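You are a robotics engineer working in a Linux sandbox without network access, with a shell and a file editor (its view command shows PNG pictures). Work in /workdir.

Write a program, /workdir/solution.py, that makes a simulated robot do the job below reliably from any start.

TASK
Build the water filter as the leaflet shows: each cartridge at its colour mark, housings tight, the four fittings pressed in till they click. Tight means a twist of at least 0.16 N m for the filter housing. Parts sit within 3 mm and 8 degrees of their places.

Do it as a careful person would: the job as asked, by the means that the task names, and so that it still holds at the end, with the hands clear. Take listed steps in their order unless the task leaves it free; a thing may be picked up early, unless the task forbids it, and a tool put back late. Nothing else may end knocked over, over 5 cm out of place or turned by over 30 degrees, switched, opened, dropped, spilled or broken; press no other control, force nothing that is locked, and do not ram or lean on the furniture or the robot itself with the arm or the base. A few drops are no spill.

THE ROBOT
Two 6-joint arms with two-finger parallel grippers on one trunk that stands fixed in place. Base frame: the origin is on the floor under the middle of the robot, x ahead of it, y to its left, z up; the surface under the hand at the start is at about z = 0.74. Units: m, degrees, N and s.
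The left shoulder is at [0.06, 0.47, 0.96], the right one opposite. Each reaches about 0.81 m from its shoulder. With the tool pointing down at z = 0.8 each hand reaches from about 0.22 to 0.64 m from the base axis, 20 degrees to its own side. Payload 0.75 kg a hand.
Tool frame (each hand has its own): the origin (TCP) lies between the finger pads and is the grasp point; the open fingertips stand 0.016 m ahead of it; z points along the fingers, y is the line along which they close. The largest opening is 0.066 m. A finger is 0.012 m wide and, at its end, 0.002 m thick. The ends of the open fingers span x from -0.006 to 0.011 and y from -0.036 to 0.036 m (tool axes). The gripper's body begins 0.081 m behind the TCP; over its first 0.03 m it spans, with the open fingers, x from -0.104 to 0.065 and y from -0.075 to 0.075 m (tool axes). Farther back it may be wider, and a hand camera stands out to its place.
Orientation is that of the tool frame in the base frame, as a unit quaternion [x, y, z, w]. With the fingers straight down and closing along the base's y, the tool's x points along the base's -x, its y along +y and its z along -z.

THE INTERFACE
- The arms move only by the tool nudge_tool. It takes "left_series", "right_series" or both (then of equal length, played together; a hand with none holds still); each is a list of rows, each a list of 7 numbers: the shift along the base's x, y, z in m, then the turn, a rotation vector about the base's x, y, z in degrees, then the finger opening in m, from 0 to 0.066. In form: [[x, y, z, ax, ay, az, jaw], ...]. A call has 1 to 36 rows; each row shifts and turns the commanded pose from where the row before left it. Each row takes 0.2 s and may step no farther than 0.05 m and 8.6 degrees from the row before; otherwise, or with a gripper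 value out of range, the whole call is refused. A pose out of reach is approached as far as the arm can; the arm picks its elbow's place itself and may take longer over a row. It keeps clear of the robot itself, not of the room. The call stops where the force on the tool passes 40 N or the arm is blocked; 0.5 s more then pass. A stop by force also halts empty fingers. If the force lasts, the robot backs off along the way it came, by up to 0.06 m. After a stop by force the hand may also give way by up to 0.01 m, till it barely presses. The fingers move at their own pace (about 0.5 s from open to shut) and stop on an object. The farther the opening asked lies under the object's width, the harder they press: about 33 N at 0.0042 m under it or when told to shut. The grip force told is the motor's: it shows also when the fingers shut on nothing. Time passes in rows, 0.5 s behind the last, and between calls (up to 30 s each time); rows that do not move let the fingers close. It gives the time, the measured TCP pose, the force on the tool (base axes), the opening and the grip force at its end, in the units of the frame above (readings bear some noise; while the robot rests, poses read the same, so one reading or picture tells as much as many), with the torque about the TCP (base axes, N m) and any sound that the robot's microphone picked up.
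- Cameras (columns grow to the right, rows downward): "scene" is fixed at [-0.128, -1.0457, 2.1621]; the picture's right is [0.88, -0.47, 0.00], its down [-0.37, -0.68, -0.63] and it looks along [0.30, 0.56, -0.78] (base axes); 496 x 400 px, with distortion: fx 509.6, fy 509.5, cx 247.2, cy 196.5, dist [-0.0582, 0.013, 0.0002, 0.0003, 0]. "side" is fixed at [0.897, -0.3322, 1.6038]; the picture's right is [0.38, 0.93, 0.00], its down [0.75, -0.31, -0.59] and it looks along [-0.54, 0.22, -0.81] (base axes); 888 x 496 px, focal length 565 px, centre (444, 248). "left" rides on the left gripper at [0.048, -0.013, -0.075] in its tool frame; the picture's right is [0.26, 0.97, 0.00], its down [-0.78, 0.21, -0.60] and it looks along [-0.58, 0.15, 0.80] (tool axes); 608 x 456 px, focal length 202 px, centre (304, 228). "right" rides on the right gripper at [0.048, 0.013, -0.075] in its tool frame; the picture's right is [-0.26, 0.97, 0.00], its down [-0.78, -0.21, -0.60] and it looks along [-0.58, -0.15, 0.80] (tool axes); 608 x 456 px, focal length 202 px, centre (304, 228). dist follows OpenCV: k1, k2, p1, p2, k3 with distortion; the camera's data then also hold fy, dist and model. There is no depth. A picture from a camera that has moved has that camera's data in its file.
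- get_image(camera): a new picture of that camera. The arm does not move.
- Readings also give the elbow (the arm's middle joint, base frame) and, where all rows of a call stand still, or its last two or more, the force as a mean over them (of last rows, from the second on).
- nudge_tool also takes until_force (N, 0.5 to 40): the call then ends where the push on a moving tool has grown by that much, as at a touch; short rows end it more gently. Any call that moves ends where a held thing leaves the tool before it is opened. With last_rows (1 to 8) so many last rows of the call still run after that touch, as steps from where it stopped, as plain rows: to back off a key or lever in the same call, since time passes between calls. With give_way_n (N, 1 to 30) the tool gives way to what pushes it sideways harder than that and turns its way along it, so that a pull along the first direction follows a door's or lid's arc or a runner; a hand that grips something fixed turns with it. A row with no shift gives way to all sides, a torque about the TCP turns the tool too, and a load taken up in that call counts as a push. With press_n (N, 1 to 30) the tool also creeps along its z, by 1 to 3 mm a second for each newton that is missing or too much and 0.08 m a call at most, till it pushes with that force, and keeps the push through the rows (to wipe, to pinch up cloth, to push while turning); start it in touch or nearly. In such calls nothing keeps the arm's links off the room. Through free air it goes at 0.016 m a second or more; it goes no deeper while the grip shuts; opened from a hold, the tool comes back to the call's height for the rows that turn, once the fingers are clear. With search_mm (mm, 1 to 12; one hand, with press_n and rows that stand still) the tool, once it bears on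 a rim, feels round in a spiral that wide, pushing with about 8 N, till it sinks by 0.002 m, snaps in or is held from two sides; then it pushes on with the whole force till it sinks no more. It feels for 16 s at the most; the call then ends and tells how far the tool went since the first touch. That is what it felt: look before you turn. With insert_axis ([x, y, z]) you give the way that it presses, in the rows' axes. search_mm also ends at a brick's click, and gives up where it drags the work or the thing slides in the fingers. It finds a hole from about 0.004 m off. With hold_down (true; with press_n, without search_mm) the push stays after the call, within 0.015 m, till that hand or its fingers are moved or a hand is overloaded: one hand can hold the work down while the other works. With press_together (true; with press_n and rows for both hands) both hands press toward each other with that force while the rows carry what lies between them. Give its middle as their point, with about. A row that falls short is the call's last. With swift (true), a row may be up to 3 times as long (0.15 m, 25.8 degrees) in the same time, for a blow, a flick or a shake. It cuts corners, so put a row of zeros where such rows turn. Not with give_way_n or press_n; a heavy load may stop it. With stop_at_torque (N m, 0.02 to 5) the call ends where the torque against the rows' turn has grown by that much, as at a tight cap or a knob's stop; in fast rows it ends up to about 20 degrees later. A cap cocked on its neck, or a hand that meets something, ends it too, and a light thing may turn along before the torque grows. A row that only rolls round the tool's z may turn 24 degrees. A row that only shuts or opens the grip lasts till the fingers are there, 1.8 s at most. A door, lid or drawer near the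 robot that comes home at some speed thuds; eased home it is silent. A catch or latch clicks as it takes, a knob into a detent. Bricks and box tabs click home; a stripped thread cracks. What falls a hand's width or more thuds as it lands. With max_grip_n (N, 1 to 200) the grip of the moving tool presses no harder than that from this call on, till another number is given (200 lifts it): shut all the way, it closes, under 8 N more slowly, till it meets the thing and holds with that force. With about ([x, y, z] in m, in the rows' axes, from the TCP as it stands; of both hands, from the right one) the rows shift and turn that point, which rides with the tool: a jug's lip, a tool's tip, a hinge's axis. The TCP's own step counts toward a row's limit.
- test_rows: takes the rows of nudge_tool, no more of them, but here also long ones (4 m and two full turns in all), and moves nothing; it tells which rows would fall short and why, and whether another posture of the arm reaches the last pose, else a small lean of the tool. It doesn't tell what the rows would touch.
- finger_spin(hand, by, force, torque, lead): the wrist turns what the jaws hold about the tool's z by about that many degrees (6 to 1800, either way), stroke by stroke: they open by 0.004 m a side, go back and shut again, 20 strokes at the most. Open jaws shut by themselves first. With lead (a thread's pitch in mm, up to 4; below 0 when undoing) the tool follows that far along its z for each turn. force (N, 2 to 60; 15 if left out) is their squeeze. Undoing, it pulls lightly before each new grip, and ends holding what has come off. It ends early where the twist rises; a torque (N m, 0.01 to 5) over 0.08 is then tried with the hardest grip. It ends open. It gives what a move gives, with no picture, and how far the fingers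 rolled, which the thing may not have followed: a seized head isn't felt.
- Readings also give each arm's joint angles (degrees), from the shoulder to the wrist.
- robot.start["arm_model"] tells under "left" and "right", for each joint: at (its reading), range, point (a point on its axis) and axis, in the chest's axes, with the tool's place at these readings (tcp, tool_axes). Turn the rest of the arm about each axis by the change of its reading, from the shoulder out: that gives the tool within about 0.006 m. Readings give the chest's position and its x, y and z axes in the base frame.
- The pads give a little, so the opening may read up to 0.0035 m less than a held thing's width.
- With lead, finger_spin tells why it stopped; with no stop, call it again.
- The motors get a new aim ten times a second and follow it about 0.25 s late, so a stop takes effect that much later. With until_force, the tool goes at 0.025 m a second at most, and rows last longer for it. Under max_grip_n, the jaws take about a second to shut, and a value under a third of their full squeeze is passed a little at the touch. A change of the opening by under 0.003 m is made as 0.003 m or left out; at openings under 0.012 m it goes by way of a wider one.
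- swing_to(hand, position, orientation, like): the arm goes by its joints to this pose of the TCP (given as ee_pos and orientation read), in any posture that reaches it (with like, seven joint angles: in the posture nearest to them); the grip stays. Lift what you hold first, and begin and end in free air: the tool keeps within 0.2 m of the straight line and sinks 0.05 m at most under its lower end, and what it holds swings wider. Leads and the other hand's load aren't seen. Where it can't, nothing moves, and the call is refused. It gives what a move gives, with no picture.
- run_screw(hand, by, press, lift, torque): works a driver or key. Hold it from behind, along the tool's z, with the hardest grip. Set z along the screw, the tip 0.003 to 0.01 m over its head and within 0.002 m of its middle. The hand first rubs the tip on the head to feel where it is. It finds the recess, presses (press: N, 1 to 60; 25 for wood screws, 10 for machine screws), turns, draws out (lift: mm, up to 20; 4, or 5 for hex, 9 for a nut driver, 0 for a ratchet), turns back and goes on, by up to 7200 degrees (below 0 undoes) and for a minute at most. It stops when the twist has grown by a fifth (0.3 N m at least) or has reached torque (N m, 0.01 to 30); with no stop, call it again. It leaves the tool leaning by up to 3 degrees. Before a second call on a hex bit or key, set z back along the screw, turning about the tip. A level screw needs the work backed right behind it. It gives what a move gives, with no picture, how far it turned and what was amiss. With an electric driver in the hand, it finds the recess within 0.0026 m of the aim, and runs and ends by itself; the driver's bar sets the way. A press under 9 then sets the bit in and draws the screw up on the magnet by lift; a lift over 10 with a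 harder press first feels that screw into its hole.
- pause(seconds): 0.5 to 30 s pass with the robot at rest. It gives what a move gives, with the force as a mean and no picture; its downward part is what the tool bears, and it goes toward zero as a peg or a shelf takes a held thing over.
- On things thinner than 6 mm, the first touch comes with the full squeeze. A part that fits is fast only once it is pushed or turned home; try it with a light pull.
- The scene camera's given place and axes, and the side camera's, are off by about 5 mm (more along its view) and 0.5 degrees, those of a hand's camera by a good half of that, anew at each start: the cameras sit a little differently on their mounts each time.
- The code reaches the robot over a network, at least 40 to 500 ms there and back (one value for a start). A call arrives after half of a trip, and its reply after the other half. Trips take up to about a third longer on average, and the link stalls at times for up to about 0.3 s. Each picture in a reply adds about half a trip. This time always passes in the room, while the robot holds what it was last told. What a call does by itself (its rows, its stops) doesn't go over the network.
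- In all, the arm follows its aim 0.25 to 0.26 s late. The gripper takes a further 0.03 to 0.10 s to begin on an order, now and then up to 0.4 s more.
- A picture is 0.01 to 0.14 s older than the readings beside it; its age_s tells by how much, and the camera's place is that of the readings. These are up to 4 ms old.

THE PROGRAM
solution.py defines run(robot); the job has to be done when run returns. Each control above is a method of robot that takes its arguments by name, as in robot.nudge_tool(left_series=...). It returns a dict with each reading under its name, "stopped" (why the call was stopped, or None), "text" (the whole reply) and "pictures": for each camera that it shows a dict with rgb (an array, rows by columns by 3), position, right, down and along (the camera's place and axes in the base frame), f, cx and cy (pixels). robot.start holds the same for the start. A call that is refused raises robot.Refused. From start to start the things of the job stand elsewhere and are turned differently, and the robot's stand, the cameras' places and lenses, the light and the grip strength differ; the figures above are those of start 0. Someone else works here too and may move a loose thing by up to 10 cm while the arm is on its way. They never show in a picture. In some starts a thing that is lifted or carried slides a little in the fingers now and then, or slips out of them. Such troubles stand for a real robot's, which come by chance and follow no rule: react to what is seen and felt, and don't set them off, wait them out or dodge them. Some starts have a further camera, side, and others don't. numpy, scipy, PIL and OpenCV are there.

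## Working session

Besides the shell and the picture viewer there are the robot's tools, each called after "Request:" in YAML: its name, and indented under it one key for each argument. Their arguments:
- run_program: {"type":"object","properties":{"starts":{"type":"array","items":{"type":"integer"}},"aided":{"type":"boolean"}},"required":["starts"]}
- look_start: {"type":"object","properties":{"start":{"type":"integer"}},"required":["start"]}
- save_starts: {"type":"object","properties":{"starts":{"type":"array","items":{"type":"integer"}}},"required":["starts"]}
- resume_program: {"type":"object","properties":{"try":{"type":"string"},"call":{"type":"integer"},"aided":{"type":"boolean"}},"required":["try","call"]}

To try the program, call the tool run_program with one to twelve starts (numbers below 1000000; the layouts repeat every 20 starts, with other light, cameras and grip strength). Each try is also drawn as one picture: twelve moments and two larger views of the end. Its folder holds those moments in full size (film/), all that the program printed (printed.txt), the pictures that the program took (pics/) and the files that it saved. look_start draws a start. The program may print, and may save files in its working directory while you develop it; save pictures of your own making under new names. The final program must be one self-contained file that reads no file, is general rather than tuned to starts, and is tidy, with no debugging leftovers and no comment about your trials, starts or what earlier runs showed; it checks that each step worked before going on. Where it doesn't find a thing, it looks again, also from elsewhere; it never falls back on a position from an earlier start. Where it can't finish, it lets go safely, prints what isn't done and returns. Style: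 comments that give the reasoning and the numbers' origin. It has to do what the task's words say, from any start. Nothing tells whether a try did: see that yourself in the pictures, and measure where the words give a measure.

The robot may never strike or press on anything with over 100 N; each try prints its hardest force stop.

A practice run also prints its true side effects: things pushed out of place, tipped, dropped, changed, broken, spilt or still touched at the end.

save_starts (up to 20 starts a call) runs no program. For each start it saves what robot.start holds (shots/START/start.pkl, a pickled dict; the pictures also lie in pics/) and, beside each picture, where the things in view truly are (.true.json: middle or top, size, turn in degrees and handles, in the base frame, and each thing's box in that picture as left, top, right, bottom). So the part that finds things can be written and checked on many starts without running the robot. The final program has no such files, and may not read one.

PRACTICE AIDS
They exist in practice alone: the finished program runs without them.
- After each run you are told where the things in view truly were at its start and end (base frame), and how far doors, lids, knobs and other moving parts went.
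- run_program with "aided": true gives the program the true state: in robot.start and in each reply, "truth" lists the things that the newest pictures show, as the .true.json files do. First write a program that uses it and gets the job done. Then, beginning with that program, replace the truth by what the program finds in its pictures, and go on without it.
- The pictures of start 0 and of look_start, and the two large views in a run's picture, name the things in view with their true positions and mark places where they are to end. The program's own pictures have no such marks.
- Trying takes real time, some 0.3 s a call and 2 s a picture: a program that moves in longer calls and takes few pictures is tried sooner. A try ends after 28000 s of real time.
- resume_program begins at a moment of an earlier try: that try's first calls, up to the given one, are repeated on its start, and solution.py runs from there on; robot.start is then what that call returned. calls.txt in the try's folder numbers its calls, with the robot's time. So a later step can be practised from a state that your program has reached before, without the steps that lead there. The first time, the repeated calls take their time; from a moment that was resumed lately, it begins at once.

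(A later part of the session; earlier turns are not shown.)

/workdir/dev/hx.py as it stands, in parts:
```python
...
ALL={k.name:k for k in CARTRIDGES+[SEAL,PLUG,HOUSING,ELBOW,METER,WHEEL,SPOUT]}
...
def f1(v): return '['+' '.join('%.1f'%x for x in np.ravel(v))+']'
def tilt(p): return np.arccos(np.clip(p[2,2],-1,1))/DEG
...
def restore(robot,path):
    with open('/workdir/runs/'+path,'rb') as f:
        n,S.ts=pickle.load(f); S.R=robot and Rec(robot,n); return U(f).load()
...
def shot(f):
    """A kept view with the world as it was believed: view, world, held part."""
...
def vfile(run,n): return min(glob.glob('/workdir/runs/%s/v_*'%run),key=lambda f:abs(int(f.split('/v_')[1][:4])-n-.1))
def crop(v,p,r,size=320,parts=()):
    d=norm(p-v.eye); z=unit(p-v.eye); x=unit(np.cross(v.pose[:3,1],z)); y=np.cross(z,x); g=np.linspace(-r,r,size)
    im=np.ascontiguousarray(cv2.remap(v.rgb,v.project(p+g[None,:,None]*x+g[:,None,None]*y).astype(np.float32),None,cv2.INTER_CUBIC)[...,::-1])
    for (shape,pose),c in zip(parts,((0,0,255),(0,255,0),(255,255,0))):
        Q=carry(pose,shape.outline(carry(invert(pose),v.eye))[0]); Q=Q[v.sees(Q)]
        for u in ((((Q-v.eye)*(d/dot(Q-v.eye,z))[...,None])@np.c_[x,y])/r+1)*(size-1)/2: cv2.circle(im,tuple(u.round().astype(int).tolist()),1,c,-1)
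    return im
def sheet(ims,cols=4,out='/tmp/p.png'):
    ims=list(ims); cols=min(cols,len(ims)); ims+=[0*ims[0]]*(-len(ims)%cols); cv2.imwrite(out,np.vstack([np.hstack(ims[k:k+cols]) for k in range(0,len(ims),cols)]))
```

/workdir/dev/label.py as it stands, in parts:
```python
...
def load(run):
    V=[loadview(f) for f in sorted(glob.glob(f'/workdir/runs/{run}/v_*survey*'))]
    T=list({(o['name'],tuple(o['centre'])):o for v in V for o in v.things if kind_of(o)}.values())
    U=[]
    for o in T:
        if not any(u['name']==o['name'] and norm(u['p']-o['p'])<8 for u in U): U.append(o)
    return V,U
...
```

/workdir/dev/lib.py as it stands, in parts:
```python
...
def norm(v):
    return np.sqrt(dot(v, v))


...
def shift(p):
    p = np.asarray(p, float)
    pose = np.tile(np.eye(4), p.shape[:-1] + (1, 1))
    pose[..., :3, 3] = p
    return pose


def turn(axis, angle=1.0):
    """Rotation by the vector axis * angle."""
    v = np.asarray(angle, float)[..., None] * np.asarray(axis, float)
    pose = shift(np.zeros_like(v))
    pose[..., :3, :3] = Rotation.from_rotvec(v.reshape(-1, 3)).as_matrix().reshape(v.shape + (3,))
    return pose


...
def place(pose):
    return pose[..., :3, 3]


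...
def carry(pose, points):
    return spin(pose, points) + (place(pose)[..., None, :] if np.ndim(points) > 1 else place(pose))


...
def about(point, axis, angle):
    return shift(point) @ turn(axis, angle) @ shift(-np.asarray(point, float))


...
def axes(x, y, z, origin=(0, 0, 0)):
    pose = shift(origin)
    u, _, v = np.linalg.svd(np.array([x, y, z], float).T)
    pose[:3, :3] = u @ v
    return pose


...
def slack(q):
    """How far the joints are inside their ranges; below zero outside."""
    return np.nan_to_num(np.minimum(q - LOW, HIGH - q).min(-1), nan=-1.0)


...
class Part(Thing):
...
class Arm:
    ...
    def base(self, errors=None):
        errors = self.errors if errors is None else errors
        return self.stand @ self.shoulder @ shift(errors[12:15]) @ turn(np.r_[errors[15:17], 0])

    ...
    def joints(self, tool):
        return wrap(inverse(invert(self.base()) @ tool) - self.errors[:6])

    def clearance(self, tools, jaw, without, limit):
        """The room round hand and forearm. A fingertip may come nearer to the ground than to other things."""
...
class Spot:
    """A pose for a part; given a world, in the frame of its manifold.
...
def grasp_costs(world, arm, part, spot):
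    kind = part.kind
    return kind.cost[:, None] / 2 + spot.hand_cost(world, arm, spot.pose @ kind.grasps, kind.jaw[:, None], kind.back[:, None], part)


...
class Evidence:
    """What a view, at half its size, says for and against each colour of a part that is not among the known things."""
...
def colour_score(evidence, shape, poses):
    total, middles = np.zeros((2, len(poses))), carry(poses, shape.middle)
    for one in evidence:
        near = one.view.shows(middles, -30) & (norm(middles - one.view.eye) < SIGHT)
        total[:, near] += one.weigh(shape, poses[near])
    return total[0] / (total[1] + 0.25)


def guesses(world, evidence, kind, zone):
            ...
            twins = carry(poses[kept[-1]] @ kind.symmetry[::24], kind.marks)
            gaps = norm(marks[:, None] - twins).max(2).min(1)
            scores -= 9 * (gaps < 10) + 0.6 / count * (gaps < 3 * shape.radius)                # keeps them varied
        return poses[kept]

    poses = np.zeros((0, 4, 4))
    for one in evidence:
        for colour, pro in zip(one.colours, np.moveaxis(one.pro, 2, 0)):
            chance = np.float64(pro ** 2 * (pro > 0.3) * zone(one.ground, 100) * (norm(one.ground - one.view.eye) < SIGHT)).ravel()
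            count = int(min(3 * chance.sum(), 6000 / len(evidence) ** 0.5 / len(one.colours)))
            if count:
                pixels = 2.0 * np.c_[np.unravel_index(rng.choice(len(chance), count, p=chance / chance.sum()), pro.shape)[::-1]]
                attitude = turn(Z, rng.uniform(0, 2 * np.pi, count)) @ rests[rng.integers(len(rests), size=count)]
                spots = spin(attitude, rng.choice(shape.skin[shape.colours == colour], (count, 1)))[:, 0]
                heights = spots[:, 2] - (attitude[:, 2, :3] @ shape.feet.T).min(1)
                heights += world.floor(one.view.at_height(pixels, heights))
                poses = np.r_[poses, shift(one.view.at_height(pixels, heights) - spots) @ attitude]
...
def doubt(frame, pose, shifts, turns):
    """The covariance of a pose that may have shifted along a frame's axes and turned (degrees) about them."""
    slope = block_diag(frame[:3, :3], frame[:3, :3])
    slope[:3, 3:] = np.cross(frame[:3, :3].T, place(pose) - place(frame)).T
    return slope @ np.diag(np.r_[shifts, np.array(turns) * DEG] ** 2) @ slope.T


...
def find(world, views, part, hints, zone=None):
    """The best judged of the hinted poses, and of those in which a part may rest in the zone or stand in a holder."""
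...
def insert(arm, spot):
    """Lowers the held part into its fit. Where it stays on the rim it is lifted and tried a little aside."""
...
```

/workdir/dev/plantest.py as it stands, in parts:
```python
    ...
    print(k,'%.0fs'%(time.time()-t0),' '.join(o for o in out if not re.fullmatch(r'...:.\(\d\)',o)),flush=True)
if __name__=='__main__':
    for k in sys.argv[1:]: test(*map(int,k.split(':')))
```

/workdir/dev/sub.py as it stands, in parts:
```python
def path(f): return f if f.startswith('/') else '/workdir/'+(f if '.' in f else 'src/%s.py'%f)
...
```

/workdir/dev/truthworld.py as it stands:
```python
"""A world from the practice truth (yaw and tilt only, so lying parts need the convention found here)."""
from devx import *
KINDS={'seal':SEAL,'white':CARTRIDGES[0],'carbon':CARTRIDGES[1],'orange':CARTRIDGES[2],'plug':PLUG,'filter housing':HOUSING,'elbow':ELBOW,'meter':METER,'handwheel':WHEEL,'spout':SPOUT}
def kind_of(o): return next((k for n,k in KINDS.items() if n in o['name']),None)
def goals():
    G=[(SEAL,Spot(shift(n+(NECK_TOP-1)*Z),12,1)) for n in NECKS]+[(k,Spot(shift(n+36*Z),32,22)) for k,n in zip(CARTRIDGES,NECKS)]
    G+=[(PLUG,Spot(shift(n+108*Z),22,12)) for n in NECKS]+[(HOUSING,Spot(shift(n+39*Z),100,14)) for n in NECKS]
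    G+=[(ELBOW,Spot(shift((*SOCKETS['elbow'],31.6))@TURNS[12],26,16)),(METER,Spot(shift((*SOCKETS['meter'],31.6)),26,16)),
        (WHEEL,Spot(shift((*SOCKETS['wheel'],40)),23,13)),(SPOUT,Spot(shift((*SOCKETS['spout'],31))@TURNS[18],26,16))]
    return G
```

```bash
cd /workdir && cp -r src bak/src_c11a && cat src/b_view.py | sed -n 1,135p
```

```text
# -------------------------------------------------------------------- vision
# Along a ray from a surface, the distances at which it is tested for running into something.
RAY = np.array([1.5, 3, 5, 8, 12, 17, 23, 31, 41, 54, 70, 90, 115])


class View:
    """A picture and the pose of its camera (x right, y down, z along the view)."""

    def __init__(self, picture, pose):
        self.pose = pose
        self.image = picture['rgb'].astype(np.float32) / 255
        self.size = np.array(self.image.shape[1::-1])
        self.focal = np.array([picture['f'], picture.get('fy', picture['f'])])
        self.centre = np.array([picture['cx'], picture['cy']]) - 0.5      # pixel indices count from their middles
        self.dist = np.array(picture.get('dist', np.zeros(5)), float)
        self.fingers = np.zeros((0, 3)), np.zeros(0)                    # balls that stand in the view
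        self.tints = self.backdrop = None

    @property
    def eye(self):
        return place(self.pose)

    def move(self, pose):
        """Gives the camera another pose; the fingers go with it."""
        self.fingers = carry(pose @ invert(self.pose), self.fingers[0]), self.fingers[1]
        self.pose = pose

    def project(self, points):
        x, y, z = np.tensordot(self.pose[:3, :3].T, points - self.eye, (1, -1))
        scale = 1 / np.maximum(z, 1e-3)
        if self.dist.any():
            r2 = np.minimum((x * x + y * y) * scale ** 2, 2)
            scale = scale * (1 + r2 * (self.dist[0] + r2 * self.dist[1]))
        return np.stack([x * scale * self.focal[0] + self.centre[0], y * scale * self.focal[1] + self.centre[1]], -1)

    def rays(self, pixels):
        bent = flat = (pixels - self.centre) / self.focal
        for _ in range(3):
            r2 = np.minimum(dot(flat, flat), 2)[..., None]
            flat = bent / (1 + r2 * (self.dist[0] + r2 * self.dist[1]))
        return unit(np.concatenate([flat, np.ones_like(flat[..., :1])], -1) @ self.pose[:3, :3].T)

    def at_height(self, pixels, z):
        rays = self.rays(pixels)
        return self.eye + rays * ((z - self.eye[2]) / np.minimum(rays[..., 2], -1e-3))[..., None]

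    def shows(self, points, border=3):
        pixels = self.project(points)
        return ((pixels > border) & (pixels < self.size - 1 - border)).all(-1)

    def sees(self, points, world=None, without=()):
        """Which points are in the picture and not behind the fingers or another thing."""
        centres, radii = self.fingers
        reach, rays = norm(points - self.eye), unit(points - self.eye)
        depth = np.minimum(rays @ (centres - self.eye).T, reach[..., None])
        passing = dot(centres - self.eye, centres - self.eye) - depth * (2 * rays @ (centres - self.eye).T - depth)
        seen = self.shows(points) & (passing > (radii + 2) ** 2).all(-1)
        if world:
            steps = np.minimum(RAY[2:], reach[seen, None])[..., None]
            seen[seen] = world.distance(points[seen, None] - rays[seen, None] * steps, 0, without, 0.1).min(1) > -1
        return seen

    def across(self, points, along, outward):
        """Pixels of edge points, their outward normals, and how far they move along these per mm."""
        pixels = self.project(points)
        slope = np.stack([(self.project(points + 0.1 * axis) - pixels) / 0.1 for axis in (X, Y, Z)], -1)
        tangent = unit(np.einsum('nij,nj->ni', slope, along))
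        normal = tangent[:, ::-1] * [-1, 1]
        gain = np.einsum('ni,nij->nj', normal, slope)
        sign = np.where(dot(gain, outward) < 0, -1, 1)[:, None]
        return pixels, normal * sign, gain * sign


def camera_pose(picture):
    return axes(picture['right'], picture['down'], picture['along'], np.array(picture['position']) * 1000)


def sample(image, pixels):
    flat = np.clip(pixels, -10, 5000).astype(np.float32).reshape(-1, pixels.shape[-2], 2)
    values = cv2.remap(image, flat, None, cv2.INTER_LINEAR, borderMode=cv2.BORDER_REPLICATE)
    return values.reshape(pixels.shape[:-1] + image.shape[2:])


def profiles(image, pixels, normal, span):
    """Values along each normal, in half pixels, averaged over three pixels along the edge."""
    steps = np.arange(-span, span + 0.25, 0.5)
    line = pixels[:, None] + steps[:, None] * normal[:, None]
    side = normal[:, None, ::-1] * [-1, 1]
    return steps, sum(sample(image, line + k * side) for k in (-1, 0, 1)) / 3


def peaks(steps, strength, gate=1.0):
    """Places and weights (0 to 1) of each row's four best maxima. A strength of 1 is a clear edge; a gate weighs them."""
    middle = strength[:, 1:-1]
    value = np.where((middle > strength[:, :-2]) & (middle >= strength[:, 2:]), np.maximum(middle, 0), 0)
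    weight = np.clip(value - 0.3, 0, 1) * (gate + 0 * strength)[:, 1:-1]
    row, best = np.arange(len(value))[:, None], np.argsort(-weight ** 2 * value, axis=1)[:, :4]
    a, b, c = (strength[row, best + k] for k in range(3))
    where = steps[best + 1] + 0.5 * np.clip(0.5 * (a - c) / np.minimum(a - 2 * b + c, -1e-9), -1, 1)
    value = value[row, best]
    return where, weight[row, best] * np.sqrt(np.minimum(value / np.maximum(value[:, :1], 1e-9), 1))


def align(found, weight, jacobian, mean, spread, widths, tries=0):
    """The step x for which jacobian @ x best meets one of the edges found for each point.

    The prior is N(mean, spread). Matches are soft and narrow down through widths (pixels); with tries, the
    best of so many random draws from the prior are followed too. Gives score, x, information and matches.
    """
    firm, starts = np.linalg.inv(spread), [np.zeros_like(mean)]
    if tries:
        draws = mean + np.random.default_rng(0).standard_normal((tries, len(mean))) @ np.linalg.cholesky(spread).T
        some = slice(None, None, 1 + len(found) // 150)
        miss = (draws @ jacobian[some].T)[:, :, None] - found[some]
        starts += list(draws[np.argsort(-(weight[some] * np.exp(-0.5 * (miss / widths[0]) ** 2)).max(2).sum(1))[:6]])
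    results = []
    for x in starts:
        for width in np.repeat(widths, 2):
            match = weight * np.exp(-0.5 * ((found - (jacobian @ x)[:, None]) / width) ** 2)
            share = match / (match.sum(1, keepdims=True) + 0.15) / width ** 2
            information = (jacobian.T * share.sum(1)) @ jacobian
            x = np.linalg.solve(information + firm, jacobian.T @ dot(share, found) + firm @ mean)
        results.append((match.max(1).sum() - 0.5 * (x - mean) @ firm @ (x - mean), x, information, match.max(1)))
    return max(results, key=lambda result: result[0])


def circle(centre, radius, count):
    """Points, tangents and outward directions of a level circle."""
    angle = (np.arange(count) + 0.5) / count * 2 * np.pi
    out = np.stack([np.cos(angle), np.sin(angle), 0 * angle], -1)
    return np.array(centre) + radius * out, np.cross(Z, out), out


def outline(low, high, radius, z, spacing):
    """The same for a level rectangle with round corners."""
```

```bash
cd /workdir && sed -n 1,145p src/c_shapes.py
```

```text
# -------------------------------------------------------------------- shapes
# A tint is (log red/green, log blue/green, log brightness) in a picture that is balanced so that the board reads
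# GREEN. Means and spreads are from sample pictures under varied light. Chrome mirrors whatever is round it.
GREEN = np.array([0.39, 0.50, 0.36])
TINTS = {'board': ((-0.23, -0.31, -0.95), (0.035, 0.045, 0.35)), 'wood': ((0.19, -0.33, -0.5), (0.05, 0.07, 0.35)),
         'white': ((0.02, -0.08, -0.35), (0.035, 0.07, 0.33)), 'black': ((-0.01, -0.11, -1.75), (0.06, 0.08, 0.45)),
         'orange': ((0.51, -0.84, -0.95), (0.10, 0.16, 0.38)), 'blue': ((-0.42, 0.45, -0.85), (0.13, 0.13, 0.40)),
         'collar': ((-0.16, 0.06, -0.6), (0.06, 0.065, 0.35)), 'clear': ((-0.06, -0.11, -0.6), (0.09, 0.08, 0.27)),
         'brass': ((0.15, -0.8, -1.1), (0.2, 0.22, 0.5)), 'chrome': ((-0.08, -0.22, -0.8), (0.17, 0.14, 0.5)),
         'dial': ((0.0, -0.08, -0.2), (0.09, 0.09, 0.22))}
COLOURS = list(TINTS)
TELLING = np.array([{'chrome': 0.35, 'clear': 0.6}.get(colour, 1) for colour in COLOURS])
MEANS, SPREADS = np.array(list(TINTS.values()), np.float32).transpose(1, 0, 2)
DIRECTIONS = unit(np.array([p for p in np.ndindex(5, 5, 5) if {0, 4} & set(p)]) - 2.0)
SPOTS = 40


class Piece:
    """A body of revolution with a convex profile: (radius, height) pairs, counter-clockwise."""

    def __init__(self, colour, profile, pose=np.eye(4), sector=(0, 360)):
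        self.colour, self.pose, self.sector = COLOURS.index(colour), pose, np.array(sector) * DEG
        self.corners = np.array(profile, float)
        self.sides = np.roll(self.corners, -1, 0) - self.corners
        self.normals = unit(self.sides[:, ::-1] * [1, -1])
        self.real = 2 * self.corners[:, 0] + self.sides[:, 0] > 0            # not the axis itself
        self.paint = np.ptp(self.corners[:, 1]) < 0.5
        self.hull = place(pose) + np.vstack([self.revolve(corner, np.arange(12) * np.pi / 6) for corner in self.corners])

    def distance(self, points):
        local = (points - place(self.pose)) @ self.pose[:3, :3]
        radius = np.hypot(local[..., 0], local[..., 1])
        distance = np.full(radius.shape, -np.inf)
        for normal, corner in zip(self.normals[self.real], self.corners[self.real]):
            np.maximum(distance, normal[0] * radius + (normal[1] * local[..., 2] - normal @ corner), out=distance)
        return distance

    def revolve(self, pair, angles):
        """A vector given in the profile's plane, at these angles round the axis."""
        return spin(self.pose, np.stack([pair[0] * np.cos(angles), pair[0] * np.sin(angles), pair[1] + 0 * angles], -1))

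    def edges(self):
        """What can become an outline: points, tangents, and the normals of the two faces that meet there."""
        for k, (corner, side, normal) in enumerate(zip(self.corners, self.sides, self.normals)):
            angles = np.linspace(*self.sector, int(np.ptp(self.sector) * np.sqrt(corner[0]) * 1.5), endpoint=False)
            if not self.paint or normal[1] > 0.5 or self.normals[k - 1, 1] > 0.5:
                yield (self.revolve(corner, angles), self.revolve((1, 0), angles + np.pi / 2),
                       self.revolve(self.normals[k - 1], angles), self.revolve(normal, angles))
            count = int(abs(side[1]) / 3 * self.real[k])
            angles = np.arange(48) * np.pi / 24
            for share in (np.arange(count) + 0.5) / max(count, 1):
                yield (self.revolve(corner + share * side, angles), self.revolve(unit(side), angles),
                       self.revolve(normal, angles - np.pi / 48), self.revolve(normal, angles + np.pi / 48))

    def skin(self, spacing):
        """Points on the surface, with their normals scaled by the area that each stands for."""
        for corner, side, normal in zip(self.corners[self.real], self.sides[self.real], self.normals[self.real]):
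            rings = int(norm(side) / spacing) + 1
            for k in range(rings):
                point = corner + (k + 0.5) / rings * side
                count = int(np.ptp(self.sector) * point[0] / spacing) + 3
                angles = self.sector[0] + (np.arange(count) + 0.25 + k % 2 / 2) / count * np.ptp(self.sector)
                area = np.ptp(self.sector) * point[0] / count * norm(side) / rings
                yield self.revolve(point, angles), self.revolve(normal, angles) * area


def disc(colour, radius, bottom, top, chamfers=(0, 0), bore=0, **more):
    low, high = chamfers
    profile = [(bore, bottom), (radius - low, bottom), (radius, bottom + low), (radius, top - high),
               (radius - high, top), (bore, top)]
    return Piece(colour, list(dict.fromkeys(profile)), **more)


def bend(colour, radius, points):
    """A tube through points (x, z) of the x-z plane."""
    return [disc(colour, radius, -0.5, np.hypot(x1 - x0, z1 - z0) + 0.5,
                 pose=shift((x0, 0, z0)) @ turn(Y, np.arctan2(x1 - x0, z1 - z0)))
            for (x0, z0), (x1, z1) in zip(points, points[1:])]


class Shape:
    """A rigid thing made of pieces. A part's z is its axis, and its origin is the end that goes in first."""

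    def __init__(self, pieces, spacing=5.0):
        self.pieces = pieces
        self.solid = [piece for piece in pieces if not piece.paint]
        self.opaque = [piece for piece in self.solid if COLOURS[piece.colour] != 'clear']

        def gather(samples):
            rows = [(row[0] + place(piece.pose), *row[1:], np.full(len(row[0]), piece.colour),
                     np.full(len(row[0]), piece.paint)) for piece in pieces for row in samples(piece)]
            return [np.concatenate(column) for column in zip(*rows)]

        self.edges = gather(Piece.edges)
        points, _, first, second = self.edges[:4]
        self.rims = ((np.maximum(np.abs(first[:, 2]), np.abs(second[:, 2])) > 0.99) & (norm(points[:, :2]) > 7)
                     & (self.distance(points + unit(first + second)) > 0.3))
        self.feet = self.edges[0][ConvexHull(self.edges[0]).vertices]
        low, high = self.edges[0].min(0), self.edges[0].max(0)
        self.middle, self.height = (low + high) / 2, high[2]
        self.radius = norm(self.edges[0] - self.middle).max()
        points, normals, colours, paint = gather(lambda piece: piece.skin(spacing))
        bare = self.distance(points + unit(normals)) > 0.5
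        for piece in pieces:
            if piece.paint and np.ptp(piece.sector) > 6:
                bare &= paint | (piece.distance(points) > 0.5)
        self.skin, self.colours, normals = points[bare], colours[bare], normals[bare]
        # The area that each skin point shows towards each direction.
        rays = self.skin[:, None] + DIRECTIONS[:, None, None] * RAY[:, None]
        self.shown = np.maximum(DIRECTIONS @ normals.T, 0) * (self.distance(rays, self.opaque).min(-1) > 0)

    def distance(self, points, pieces=None):
        """A lower bound of the distance from the surface; below zero inside."""
        return np.min([piece.distance(points) for piece in pieces or self.solid], axis=0)

    def outline(self, eye, creases=False):
        """Points, tangents, outward directions and inner colours of the outline as seen from the eye.

        A crease, where two faces in view meet at the rim of an end face, has the colour -1.
        """
        points, along, first, second, colours, paint = self.edges
        sight = unit(eye - points)
        a, b = dot(first, sight), dot(second, sight)
        crease = creases & ~paint & self.rims & (np.minimum(a, b) > 0.15)
        use = np.where(paint, sight[:, 2] > 0.2, a * b < 0) | crease
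        hidden = self.distance(points[use, None] + sight[use, None] * RAY[:, None], self.opaque).min(1) < -0.15
        backed = self.distance(points[use] - sight[use] * 1.5) < -0.15
        use[use] = ~hidden & ((paint | crease)[use] | ~backed)
        outward = first + second
        outward[paint, 2] = 0
        return points[use], along[use], outward[use], np.where(crease, -1, colours)[use]

    @cached_property
    def probes(self):
        """For each direction, spots spread evenly over what is seen from there and a halo round it, with colours."""
        points, colours = [], []
        for direction, shown in zip(DIRECTIONS, self.shown):
            inner = np.searchsorted(np.cumsum(shown), (np.arange(SPOTS) + 0.5) / SPOTS * shown.sum())
            edge, _, outward, colour = self.outline(self.middle + 500 * direction)
            halo = edge + 3.5 * unit(outward - (outward @ direction)[:, None] * direction)
            free = np.nonzero(self.distance(halo[:, None] + np.arange(-90, 90, 3)[:, None] * direction).min(1) > 1)[0]
            outer = free[np.linspace(0, len(free) - 1, SPOTS // 2).astype(int)]
            points.append(np.r_[self.skin[inner], halo[outer]])
            colours.append(np.r_[self.colours[inner], colour[outer]])
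        return np.array(points), np.array(colours)
```

```bash
cd /workdir && cat > dev/sliptest.py <<'E'
"""Scores of slid hypotheses on in-hand views whose true pose is known."""
from hx import *
from collections import defaultdict
import random
def samples(runs,kinds,per=12):
    by=defaultdict(list)
    fs=sorted(sum([glob.glob('/workdir/runs/%s_*/v_*'%r) for r in runs],[])); random.Random(0).shuffle(fs)
    try: idx=pickle.load(open('/tmp/heldidx.pkl','rb'))
    except Exception: idx={}
    for f in fs:
        if f not in idx:
            d=pickle.load(open(f,'rb')); idx[f]=None
            if d[7] is not None and d[7] is not False and d[4]:
                n,pose,_=d[6][d[7]]; p=Part(ALL[n],pose); c=[o for o in d[4] if kind_of(o) is p.kind]
                if c:
                    o=min(c,key=lambda o:norm(o['p']-p.middle)); e=o['p']+[.45,-.45,0]-p.middle
                    idx[f]=(n,e,abs(o['tilt']-tilt(pose)))
        if idx[f] and norm(idx[f][1])<2.2 and idx[f][2]<3: by[idx[f][0].split()[-1]].append(f)
    pickle.dump(idx,open('/tmp/heldidx.pkl','wb'))
    for k in kinds:
        seen=defaultdict(int); n=0
        for f in by[k]:
            key=f.split('/')[-2],f.split('_')[-1]
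            seen[key]+=1
            if seen[key]<=2 and n<per: n+=1; yield k,f
if __name__=='__main__':
  for k,f in samples(['030','031'],sys.argv[1].split(','),int(sys.argv[2])):
    v,W,p=shot(f); T=v.tool; true=p.pose.copy()
    pads=T@shift(PAD+10*Z); down=-Z+T[2,1]*T[:3,1]
    o=[]
    for s in (-24,-16,-8,0,8,16):
        g=shift(s*down)@true; sh,pose,_=fit(W,[v],p,g,doubt(pads,g,(2.5,.5,2.5),(2,5,2)),(5,2.5,1.2))
        ev=[Evidence(v,W,p)]
        o.append('%.2f%+.1f(%2.0f)'%(sh,colour_score(ev,p.shape,pose[None])[0],norm(carry(pose,p.shape.middle)-carry(true,p.shape.middle))))
    print(k[:4],f.split('start')[1][:9].replace('/v_','#'),'l%2.0f'%(180-tilt(T)),'t%3.0f'%tilt(true),' '.join(o))
E
cd dev && time python3 sliptest.py housing,spout 14
```

```text
hous 40#0113 l75 t  0 0.14-0.1(24) 0.17-0.1(16) 0.17-0.0( 7) 0.38+0.1( 1) 0.22-0.1( 5) 0.24-0.0(17)
hous 45#0096 l15 t  1 0.23+0.1(18) 0.22+0.1(16) 0.26-0.2( 5) 0.31-0.2( 1) 0.29-0.2( 4) 0.19-0.2(13)
hous 29#0287 l46 t  1 0.13-0.1(20) 0.17-0.1(17) 0.30-0.0( 2) 0.37-0.1( 1) 0.29-0.0( 4) 0.22-0.2(17)
hous 31#0258 l44 t  1 0.16-0.4(21) 0.19-0.4(15) 0.34+0.2( 1) 0.34+0.1( 0) 0.28+0.1( 3) 0.18-0.3(15)
hous 38#0153 l75 t  1 0.11-0.1(26) 0.18-0.1(15) 0.11-0.1(10) 0.31+0.1( 1) 0.20-0.1( 6) 0.19-0.2(17)
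hous 29#0278 l44 t  1 0.13-0.4(22) 0.17-0.4(15) 0.35+0.3( 2) 0.31+0.3( 1) 0.26+0.2( 4) 0.18-0.1(15)
hous 49#0128 l45 t  1 0.09-0.4(25) 0.16-0.4(17) 0.29+0.3( 3) 0.29+0.3( 2) 0.25+0.2( 3) 0.17-0.2(15)
hous 20#0102 l22 t 91 0.09-0.1(25) 0.21+0.2(12) 0.41+0.4( 1) 0.40+0.4( 1) 0.40+0.4( 1) 0.34+0.5( 2)
hous 31#0268 l45 t  0 0.14-0.2(19) 0.16-0.2(16) 0.20-0.0( 6) 0.37-0.0( 1) 0.21-0.1( 5) 0.22-0.2(16)
hous 20#0108 l75 t  0 0.15-0.1(24) 0.19-0.1(17) 0.21-0.0( 8) 0.40-0.0( 0) 0.19-0.0( 6) 0.24-0.0(16)
hous 25#0127 l15 t  0 0.19-0.3(17) 0.20-0.2(12) 0.27-0.3( 7) 0.26-0.3( 2) 0.24-0.3( 5) 0.23-0.4(19)
hous 45#0099 l14 t  0 0.18-0.3(18) 0.22-0.3(16) 0.26-0.3(10) 0.29-0.3( 2) 0.24-0.4( 7) 0.29-0.4(19)
hous 49#0130 l45 t  0 0.12-0.0(24) 0.18-0.3(16) 0.29+0.2( 3) 0.35+0.2( 1) 0.25-0.1( 4) 0.14-0.2(18)
hous 40#0217 l79 t  0 0.14-0.1(22) 0.15-0.1(16) 0.18-0.2( 6) 0.37-0.2( 1) 0.22-0.1( 7) 0.28+0.0(16)
spou 32#0211 l30 t  0 0.37-0.1(23) 0.42-0.0(17) 0.42+0.0( 6) 0.45-0.0( 3) 0.27+0.0( 9) 0.31-0.0(13)
spou 56#0324 l45 t  0 0.20-0.2(23) 0.30-0.1(12) 0.30-0.0( 9) 0.45+0.1( 4) 0.25-0.0( 9) 0.20+0.1(14)
spou 32#0209 l28 t  4 0.32+0.1(23) 0.33+0.3(12) 0.47+0.3( 5) 0.48+0.2( 3) 0.29+0.1( 8) 0.25-0.0(16)
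spou 55#0176 l45 t  0 0.36+0.0(26) 0.35-0.2(17) 0.25-0.0(11) 0.41+0.1( 3) 0.32+0.1( 6) 0.30+0.1( 9)
spou 41#0124 l45 t  0 0.22-0.0(24) 0.23-0.1(16) 0.31+0.2( 3) 0.45+0.2( 3) 0.27+0.1( 9) 0.20+0.1(16)
spou 27#0063 l29 t  1 0.30+0.1(22) 0.29+0.1(12) 0.36+0.2( 8) 0.33+0.2( 3) 0.28+0.1(10) 0.41+0.0(16)
spou 56#0322 l44 t  4 0.22-0.1(23) 0.28+0.2(14) 0.36+0.2( 5) 0.43+0.2( 1) 0.24+0.2( 6) 0.24+0.2(12)
spou 47#0151 l45 t  0 0.20-0.0(25) 0.22-0.0(13) 0.23+0.0( 9) 0.43+0.1( 3) 0.28+0.0(11) 0.28-0.0(14)
spou 55#0118 l44 t  1 0.32+0.0(24) 0.27+0.3(13) 0.27+0.3(10) 0.33-0.1( 2) 0.35+0.0( 6) 0.42-0.1(14)
spou 35#0136 l29 t  1 0.34+0.1(24) 0.30-0.0(13) 0.38+0.0( 5) 0.49+0.0( 2) 0.33-0.1( 9) 0.30+0.0(17)
spou 41#0128 l45 t  0 0.28-0.0(27) 0.20+0.1(18) 0.26+0.1( 6) 0.39+0.1( 4) 0.31+0.1( 9) 0.26+0.1(17)
spou 47#0053 l45 t  0 0.23+0.1(22) 0.29+0.3(14) 0.37+0.3( 9) 0.35+0.1( 3) 0.23+0.1( 7) 0.25+0.0(15)
spou 46#0105 l45 t  0 0.24-0.2(25) 0.25-0.4(16) 0.38+0.1( 2) 0.42+0.1( 4) 0.32+0.1(10) 0.26+0.2(17)
spou 27#0055 l31 t  1 0.31+0.1(24) 0.39+0.2(14) 0.39+0.3(11) 0.39+0.2( 3) 0.33+0.2(12) 0.24+0.2(15)
real	0m17.082s
user	0m11.164s
sys	0m1.733s
```

```bash
cd /workdir && cat dev/plantest.py; cat > /tmp/t17.py <<'E'
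import sys;sys.path.insert(0,'/workdir/dev')
from hx import *
job=restore(None,'031_start57/ck_0.pkl'); W=job.world
for p in W.parts:
    if p.kind in FITTINGS: print(p.kind.name,f1(p.middle),f1(p.pose[:3,2]),f1(p.pose[:3,0]))
el=[p for p in W.parts if p.kind is ELBOW][0]; me=[p for p in W.parts if p.kind is METER][0]; sp=[p for p in W.parts if p.kind is SPOUT][0]
print(f1(place(W.leaflet)), f1(place(job.arms[1].base())))
allp=W.parts
for name,keep in (('all',allp),('fit',[el,me,sp]),('nosp',[el,me]),('nome',[el,sp]),('alone',[el])):
    W.parts=keep
    c=grasp_costs(W,job.arms[1],el,Spot(el.pose)); print(name,np.isfinite(c).sum(),c.min())
T=el.pose@ELBOW.grasps[:,0]; a=job.arms[1]
s=slack(a.joints(T))/DEG; g=a.clearance(T,ELBOW.jaw,[el],10)
ok=(T[:,2,2]<.1)&(g>-3)&(s>-12)
for k in np.nonzero(ok)[0]: print(k,'w',ELBOW.width[k],'lean %.0f slack %.0f gap %.1f'%(180-tilt(T[k]),s[k],g[k]))
E
python3 /tmp/t17.py
```

```text
"""plantest.py K[:seed] ... : plans the whole job on the true layout K (with a seed: parts shifted at random)."""
from hx import *
RUNS=['013_start%d'%k for k in range(10)]+['026_start%d'%k for k in range(10,20)]
def layout(k):
    run=RUNS[k]; P,ts=pickle.load(open(f'/workdir/runs/{run}/true.pkl','rb')); W=World(ts)
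    D=pickle.load(open(f'/workdir/runs/{run}/det.pkl','rb'))
    W.parts=[Part(ALL[n],p) for n,p in P if n!='spout']+[Part(ALL[n],p) for n,p in D if n=='spout']
    f=f'/workdir/runs/{run}/leaf.pkl'
    if not os.path.exists(f):
        import dettest; pickle.dump(dettest.prep(run)[0].leaflet,open(f,'wb'))
    W.leaflet=pickle.load(open(f,'rb'))
    for p in W.parts: p.quality=1; p.oriented=True
    n,(W0,A,_)=pickle.load(open(f'/workdir/runs/{run}/ck_cal.pkl','rb'))
    job=Dry.__new__(Dry); job.world=W; job.arms=list(A.values()); job.marks=CARTRIDGES; job.out=[]
    for a in job.arms: a.world=W; a.part=None; a.q=PARK
    return job
class Dry(lib.Job):
    def bring(s,part,goal,skill,patience=2):
        for _ in range(4):
            try: cost,arm,row,spots=route(s.world,s.arms,part,goal); break
            except Blocked:
                if not patience: raise
                s.out.append('<'); s.make_room(part,goal,patience-1); s.out.append('>')
        s.out.append('%s:%s(%.0f)'%(part.kind.name[:3],arm.name[0].upper()+''.join('s' if t.world else 'h' if t.depth else ' %d'%round(tilt(t.pose)) for t in (spots[:-1] if patience==2 else spots)),cost))
        part.pose=goal.pose
def test(k,seed=None):
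    job=layout(k); W=job.world; t0=time.time(); out=job.out
    if seed: W.rng=np.random.default_rng(seed)
    for kind,goal,skill in job.steps():
        part=min((p for p in W.parts if p.kind is kind and not p.fitted),key=lambda p:job.effort(p,goal))
        try: job.bring(part,goal,skill)
        except Trouble as e: out.append('%s:FAIL(%s %s t%.0f)'%(kind.name[:3],str(e)[:7],part.middle.round().astype(int).tolist(),tilt(part.pose)))
        part.pose=goal.pose if kind is not SEAL else shift(-20.3*Z)@goal.pose; part.fitted=True
        if kind is HOUSING:
            try: a,g,angle=best_stroke(W,job.arms,Spot(shift(-9*Z)@part.pose)); out[-1]+='/%s%.0f@%.0f'%(a.name[0],angle/DEG,180-tilt(g))
            except Trouble: out[-1]+='/FAIL'
            part.pose=shift(-9*Z)@part.pose
    print(k,'%.0fs'%(time.time()-t0),' '.join(o for o in out if not re.fullmatch(r'...:.\(\d\)',o)),flush=True)
if __name__=='__main__':
    for k in sys.argv[1:]: test(*map(int,k.split(':')))
handwheel [80.3 -372.5 10.2] [-0.0 0.0 1.0] [0.3 0.9 -0.0]
elbow [254.6 -310.2 4.4] [0.5 -0.8 -0.2] [0.7 0.5 -0.5]
meter [257.7 -267.1 7.1] [-0.0 -0.0 1.0] [-1.0 0.1 -0.0]
spout [190.0 -338.9 70.8] [-0.0 -0.1 1.0] [-0.0 -1.0 -0.1]
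[340.5 -18.7 -11.0] [-361.3 -578.1 212.5]
all 0 inf
fit 0 inf
nosp 0 inf
nome 0 inf
alone 0 inf
362 w 7.6 lean 45 slack -0 gap -2.2
385 w 7.6 lean 26 slack -7 gap 0.6
386 w 7.6 lean 36 slack 7 gap -1.5
387 w 7.6 lean 49 slack 4 gap -2.8
388 w 7.6 lean 61 slack -4 gap -2.9
409 w 7.6 lean 18 slack -5 gap 4.7
410 w 7.6 lean 32 slack 9 gap -0.5
411 w 7.6 lean 46 slack -3 gap -2.0
434 w 7.6 lean 33 slack 7 gap -0.6
435 w 7.6 lean 48 slack 8 gap -2.3
445 w 7.6 lean 40 slack 2 gap -1.8
468 w 7.6 lean 33 slack 8 gap -0.9
469 w 7.6 lean 48 slack 7 gap -2.6
491 w 7.6 lean 18 slack -5 gap 4.9
492 w 7.6 lean 32 slack 9 gap -0.3
493 w 7.6 lean 46 slack -3 gap -1.9
494 w 7.6 lean 61 slack -2 gap -3.0
515 w 7.6 lean 26 slack -8 gap 4.3
516 w 7.6 lean 36 slack 6 gap -0.9
517 w 7.6 lean 49 slack 10 gap -2.4
540 w 7.6 lean 45 slack -2 gap -1.2
541 w 7.6 lean 54 slack 3 gap -2.7
```

```bash
cd /workdir && cat > dev/chk.py <<'E'
from hx import *
ims=[]
for a in sys.argv[1:]:
    run,n=a.split(':'); v,W,_=shot(vfile(run.replace('s','_start'),int(n)))
    p=min((p for p in W.parts if p.kind is SEAL and not p.fitted),key=lambda p:norm(p.middle-place(v.tool)))
    ev=[Evidence(v,W,p)]; seat=p.pose
    sh,pose,_=fit(W,[v],p,seat,doubt(shift(p.middle),seat,(3,3,.1),(.2,.2,8)),(6,2.5,1.2))
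    s2=fit(W,[v],p,pose,np.eye(6)*1e-6,(1.8,),creases=True)[0]
    o=[]
    for yaw in TURNS[::3]:
        for up,t in ((16,20),(14,9)):
            o.append(find(W,[v],p,[seat@yaw@shift(up*Z)@turn(Y,t*DEG)]))
    b=max(o,key=lambda r:r[0])
    print(a,'share %.2f/%.2f col %.2f'%(sh,s2,colour_score(ev,p.shape,pose[None])[0]),'askew %.2f z%.0f t%.0f'%(b[0],b[1][2,3]-seat[2,3],tilt(b[1])))
    im=crop(v,p.middle,50,parts=[(p.shape,pose)]); cv2.putText(im,a,(3,14),0,.5,(0,255,255)); ims.append(im)
sheet(ims)
E
grep -h 'TAMP' runs/031_start{40,46,47,56,49}/log.txt | cut -c1-24 | tr '\n' ' '; cd dev; python3 chk.py 031s41:170 031s41:190 031s41:210 031s46:171 031s47:226 031s56:370 031s56:391 031s49:60
```

```text
#55 t149   TAMP q0.29 [- #272 t753   TAMP q0.09 [ #169 t431   TAMP q0.41 [ #173 t440   TAMP q0.16 [ #205 t495   TAMP q0.41 [ #226 t544   TAMP q0.27 [ #370 t732   TAMP q0.26 [ #393 t778   TAMP q0.76 [ #59 t154   TAMP q0.76 [0 031s41:170 share 0.37/0.37 col -0.17 askew 0.12 z7 t21
031s41:190 share 0.33/0.33 col -0.13 askew 0.18 z1 t4
031s41:210 share 0.36/0.36 col 0.06 askew 0.80 z14 t9
031s46:171 share 0.21/0.22 col -0.25 askew 0.09 z-6 t3
031s47:226 share 0.33/0.35 col -0.08 askew 0.15 z-0 t3
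031s56:370 share 0.25/0.22 col -0.25 askew 0.26 z10 t29
031s56:391 share 0.44/0.45 col 0.26 askew 0.76 z12 t11
031s49:60 share 0.43/0.42 col 0.17 askew 0.76 z13 t12
```

View /tmp/p.png

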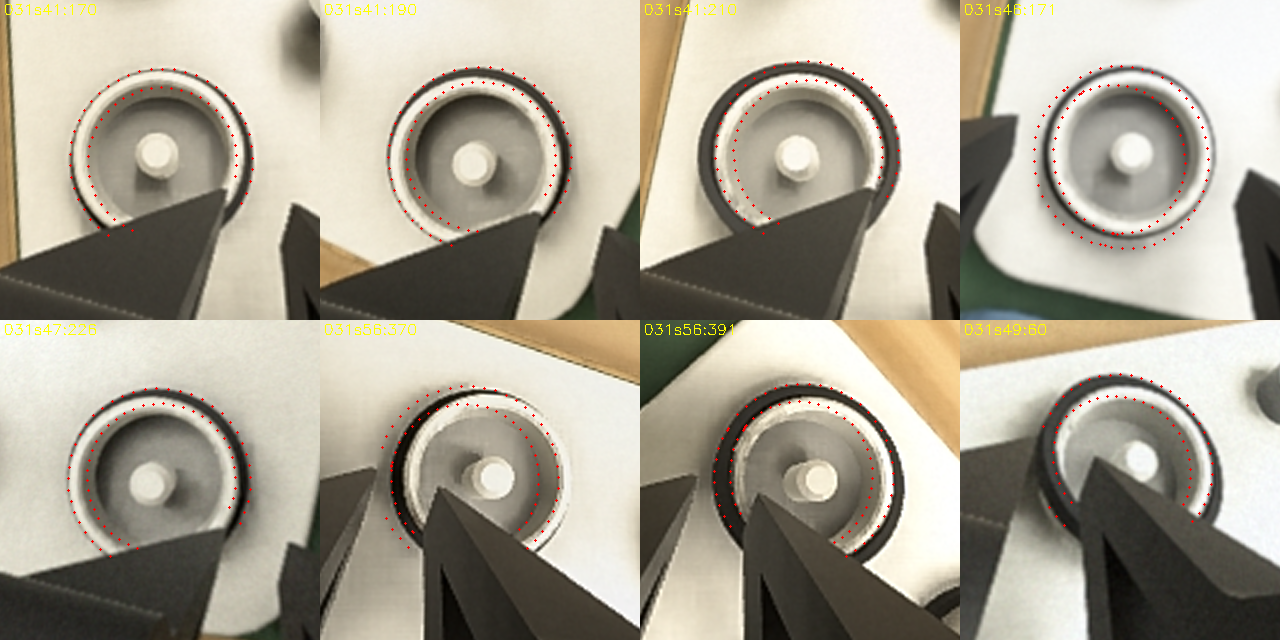

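```bash
cd /workdir && cat > dev/chk2.py <<'E'
from hx import *
out={'seated':[],'askew':[],'bare':[]}
for f in sorted(glob.glob('/workdir/runs/03[01]_*/v_*_sea*')):
    d=pickle.load(open(f,'rb'))
    if d[7] is not None or not d[4]: continue
    T=d[2]; neck=min(NECKS,key=lambda n:norm(np.array(n[:2])-place(T)[:2]))
    if norm(np.array(neck[:2])-place(T)[:2])>60 or T[2,3]>125: continue
    v,W,_=shot(f); seat=W.manifold@shift((*neck[:2],DECK))
    p=min((p for p in W.parts if p.kind is SEAL),key=lambda p:norm(p.middle-place(seat)))
    o=min((o for o in v.things if kind_of(o) is SEAL),key=lambda o:norm(o['p']-place(seat)))
    cls='bare' if norm((o['p']-place(seat))[:2])>30 else 'seated' if o['p'][2]<DECK+6.5 else 'askew'
    askew=[seat@yaw@shift(up*Z)@turn(Y,t*DEG) for yaw in TURNS[::3] for up,t in ((16,20),(14,9))]
    a=find(W,[v],p,[seat]); b=find(W,[v],p,askew)
    out[cls].append((a[0],b[0],carry(b[1],p.shape.middle)[2]-DECK-4,o['tilt']))
    if cls=='seated' and len(out['bare'])<14:   # a bare neck beside it
        for n in NECKS:
            s=W.manifold@shift((*n[:2],DECK))
            if 60<norm(place(s-seat))<100 and min(norm(o['p']-place(s)) for o in v.things if kind_of(o) is SEAL)>40: out['bare'].append((find(W,[v],p,[s])[0],0,0,0))
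for k,r in out.items(): print(k,len(r),' '.join('%.2f/%.2f,z%.0f'%x[:3]+('t%d'%x[3] if k=='askew' else '') for x in sorted(r,key=lambda x:x[1] if k=='askew' else x[0])[:32]))
print('seated, best askew',sorted([(round(x[1],2),round(x[2]),round(x[0],2)) for x in out['seated'] if x[2]>5])[-8:])
E
cd dev; time python3 chk2.py | sed 's/np.float64//g; s/0\././g'
```

```text
seated 52 -.03/.25,z10 .05/.09,z14 .13/.11,z-1 .15/.12,z0 .18/.40,z7 .19/.09,z3 .20/.10,z2 .21/.19,z0 .26/.24,z1 .27/.15,z-0 .28/.29,z0 .29/.24,z5 .29/.31,z-0 .29/.41,z12 .30/.18,z1 .30/.39,z1 .31/.36,z-0 .34/.36,z0 .35/.25,z1 .35/.30,z1 .38/.32,z16 .39/.29,z10 .39/.34,z14 .39/.52,z2 .40/.47,z2 .40/.29,z5 .41/.30,z7 .43/.49,z1 .44/.43,z1 .44/.45,z1 .45/.40,z1 .47/.52,z-0
askew 47 -.03/.13,z14t30 .55/.30,z11t36 .48/.33,z16t37 .30/.51,z14t10 .42/.51,z13t28 .10/.53,z15t16 .10/.54,z15t25 .18/.58,z11t36 -.19/.60,z16t16 .41/.65,z13t27 .16/.65,z15t20 .57/.66,z8t8 .64/.66,z12t30 .46/.69,z13t10 .12/.70,z16t16 .47/.70,z14t10 .30/.71,z14t33 .46/.71,z14t10 .17/.71,z16t24 .00/.71,z15t15 .38/.72,z16t29 .59/.73,z13t13 .33/.73,z14t33 .45/.73,z14t24 .30/.74,z14t27 .06/.74,z13t15 .35/.74,z16t24 .26/.74,z16t26 .42/.74,z16t22 .50/.74,z15t26 .59/.74,z14t10 .51/.76,z11t16
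bare 14 -.25/.00,z0 -.23/.00,z0 -.13/.00,z0 -.12/.00,z0 -.11/.00,z0 -.10/.00,z0 -.10/.00,z0 -.10/.00,z0 -.04/.00,z0 -.01/.00,z0 .00/.00,z0 .07/.00,z0 .15/.00,z0 .22/.00,z0
seated, best askew [((.36), 7, (.54)), ((.36), 16, (.57)), ((.39), 14, (.57)), ((.4), 7, (.18)), ((.41), 12, (.29)), ((.48), 5, (.68)), ((.61), 5, (.62)), ((.64), 5, (.82))]
real	1m14.497s
user	1m13.103s
sys	0m0.391s
```

```bash
cd /workdir && cat > dev/sliptest2.py <<'E'
from sliptest import *
rng=np.random.default_rng(0); out=[]
for k,f in samples(['030','031'],sys.argv[1].split(','),int(sys.argv[2])):
    v,W,p=shot(f); T=v.tool; true=p.pose.copy(); ev=[Evidence(v,W,p)]
    pads=T@shift(PAD+10*Z); down=-Z+T[2,1]*T[:3,1]
    err=lambda pose:norm(carry(pose,p.kind.marks[:2])-carry(true,p.kind.marks[:2])).max()
    for s in (0,rng.uniform(5,10),rng.uniform(10,25 if k in('housing','spout','cartridge') else 13)):
        taken=shift(-s*down)@about(place(pads),T[:3,1],(s>0)*rng.normal()*4*DEG)@true
        give=doubt(pads,taken,(.5,.3,.5),(.7,1,.7))
        if k=='seal':
            pinch=axes(np.cross(pads[:3,1],taken[:3,2]),pads[:3,1],taken[:3,2],place(pads)); give=doubt(pinch,taken,(2,.3,.6),(2.5,2,2))
        R=[fit(W,[v],p,taken,give,(2.5,1.2)),fit(W,[v],p,taken,doubt(pads,taken,(4,.5,4),(3,10,3)),(12,6,2.5,1.2))]
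        R+=[fit(W,[v],p,g,doubt(pads,g,(2.5,.5,2.5),(2,7,2)),(6,2.5,1.2)) for g in shift(np.arange(0,25,8)[:,None]*down)@taken]
        out.append((k,f,s,[(r[0],colour_score(ev,p.shape,r[1][None])[0],err(r[1])) for r in R]))
pickle.dump(out,open('/tmp/slip_%s.pkl'%sys.argv[1],'wb'))
E
cd dev; (timeout 560 python3 sliptest2.py housing,spout,plug,elbow 40 & timeout 560 python3 sliptest2.py seal,cartridge,meter,handwheel 40; wait); cat > /tmp/an.py <<'E'
import pickle,glob,numpy as np
D=sum([pickle.load(open(f,'rb')) for f in glob.glob('/tmp/slip_*.pkl')],[])
for k in sorted({d[0] for d in D}):
    E=[d for d in D if d[0]==k]; s=np.array([d[2] for d in E]); R=np.array([d[3] for d in E]); n=np.arange(len(E))
    def show(name,e):
        print('  %-14s none: bad %d/%d  slid: found %d/%d worse %d'%(name,((e>3.5)&(e>R[:,0,2]+1))[s==0].sum(),(s==0).sum(),(e<3.5)[s>0].sum(),(s>0).sum(),(e>R[:,0,2]+2)[s>0].sum()))
    print(k)
    show('old',np.where(R[:,1,0]>np.maximum(R[:,0,0]+.15,.4 if k=='seal' else .5),R[:,1,2],R[:,0,2]))
    for w,m in ((0,.1),(0,.15),(.3,.1),(.3,.15),(.3,.2)):
        S=R[...,0]+w*R[...,1]; b=2+S[:,2:].argmax(1)
        show('w%.1f m%.2f'%(w,m),np.where(S[n,b]>S[:,0]+m,R[n,b,2],R[:,0,2]))
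E
python3 /tmp/an.py
```

```text
cartridge
  old            none: bad 0/26  slid: found 12/52 worse 0
  w0.0 m0.10     none: bad 0/26  slid: found 46/52 worse 0
  w0.0 m0.15     none: bad 0/26  slid: found 43/52 worse 0
  w0.3 m0.10     none: bad 0/26  slid: found 44/52 worse 1
  w0.3 m0.15     none: bad 0/26  slid: found 43/52 worse 0
  w0.3 m0.20     none: bad 0/26  slid: found 42/52 worse 0
elbow
  old            none: bad 0/22  slid: found 10/44 worse 0
  w0.0 m0.10     none: bad 0/22  slid: found 40/44 worse 0
  w0.0 m0.15     none: bad 0/22  slid: found 39/44 worse 0
  w0.3 m0.10     none: bad 0/22  slid: found 40/44 worse 0
  w0.3 m0.15     none: bad 0/22  slid: found 39/44 worse 0
  w0.3 m0.20     none: bad 0/22  slid: found 38/44 worse 0
handwheel
  old            none: bad 0/24  slid: found 34/48 worse 0
  w0.0 m0.10     none: bad 0/24  slid: found 42/48 worse 0
  w0.0 m0.15     none: bad 0/24  slid: found 37/48 worse 0
  w0.3 m0.10     none: bad 0/24  slid: found 43/48 worse 0
  w0.3 m0.15     none: bad 0/24  slid: found 39/48 worse 0
  w0.3 m0.20     none: bad 0/24  slid: found 36/48 worse 0
housing
  old            none: bad 0/28  slid: found 1/56 worse 0
  w0.0 m0.10     none: bad 0/28  slid: found 43/56 worse 0
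  w0.0 m0.15     none: bad 0/28  slid: found 35/56 worse 0
  w0.3 m0.10     none: bad 0/28  slid: found 40/56 worse 0
  w0.3 m0.15     none: bad 0/28  slid: found 37/56 worse 0
  w0.3 m0.20     none: bad 0/28  slid: found 28/56 worse 0
meter
  old            none: bad 0/23  slid: found 4/46 worse 1
  w0.0 m0.10     none: bad 2/23  slid: found 31/46 worse 2
  w0.0 m0.15     none: bad 1/23  slid: found 29/46 worse 2
  w0.3 m0.10     none: bad 1/23  slid: found 31/46 worse 0
  w0.3 m0.15     none: bad 1/23  slid: found 30/46 worse 0
  w0.3 m0.20     none: bad 1/23  slid: found 29/46 worse 0
plug
  old            none: bad 0/23  slid: found 27/46 worse 0
  w0.0 m0.10     none: bad 0/23  slid: found 35/46 worse 0
  w0.0 m0.15     none: bad 0/23  slid: found 34/46 worse 0
  w0.3 m0.10     none: bad 1/23  slid: found 37/46 worse 0
  w0.3 m0.15     none: bad 0/23  slid: found 37/46 worse 0
  w0.3 m0.20     none: bad 0/23  slid: found 37/46 worse 0
seal
  old            none: bad 0/40  slid: found 70/80 worse 0
  w0.0 m0.10     none: bad 0/40  slid: found 73/80 worse 0
  w0.0 m0.15     none: bad 0/40  slid: found 70/80 worse 0
  w0.3 m0.10     none: bad 0/40  slid: found 73/80 worse 0
  w0.3 m0.15     none: bad 0/40  slid: found 71/80 worse 0
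  w0.3 m0.20     none: bad 0/40  slid: found 72/80 worse 0
spout
  old            none: bad 0/19  slid: found 0/38 worse 0
  w0.0 m0.10     none: bad 0/19  slid: found 5/38 worse 2
  w0.0 m0.15     none: bad 0/19  slid: found 5/38 worse 2
  w0.3 m0.10     none: bad 0/19  slid: found 5/38 worse 1
  w0.3 m0.15     none: bad 0/19  slid: found 5/38 worse 1
  w0.3 m0.20     none: bad 0/19  slid: found 2/38 worse 0
```

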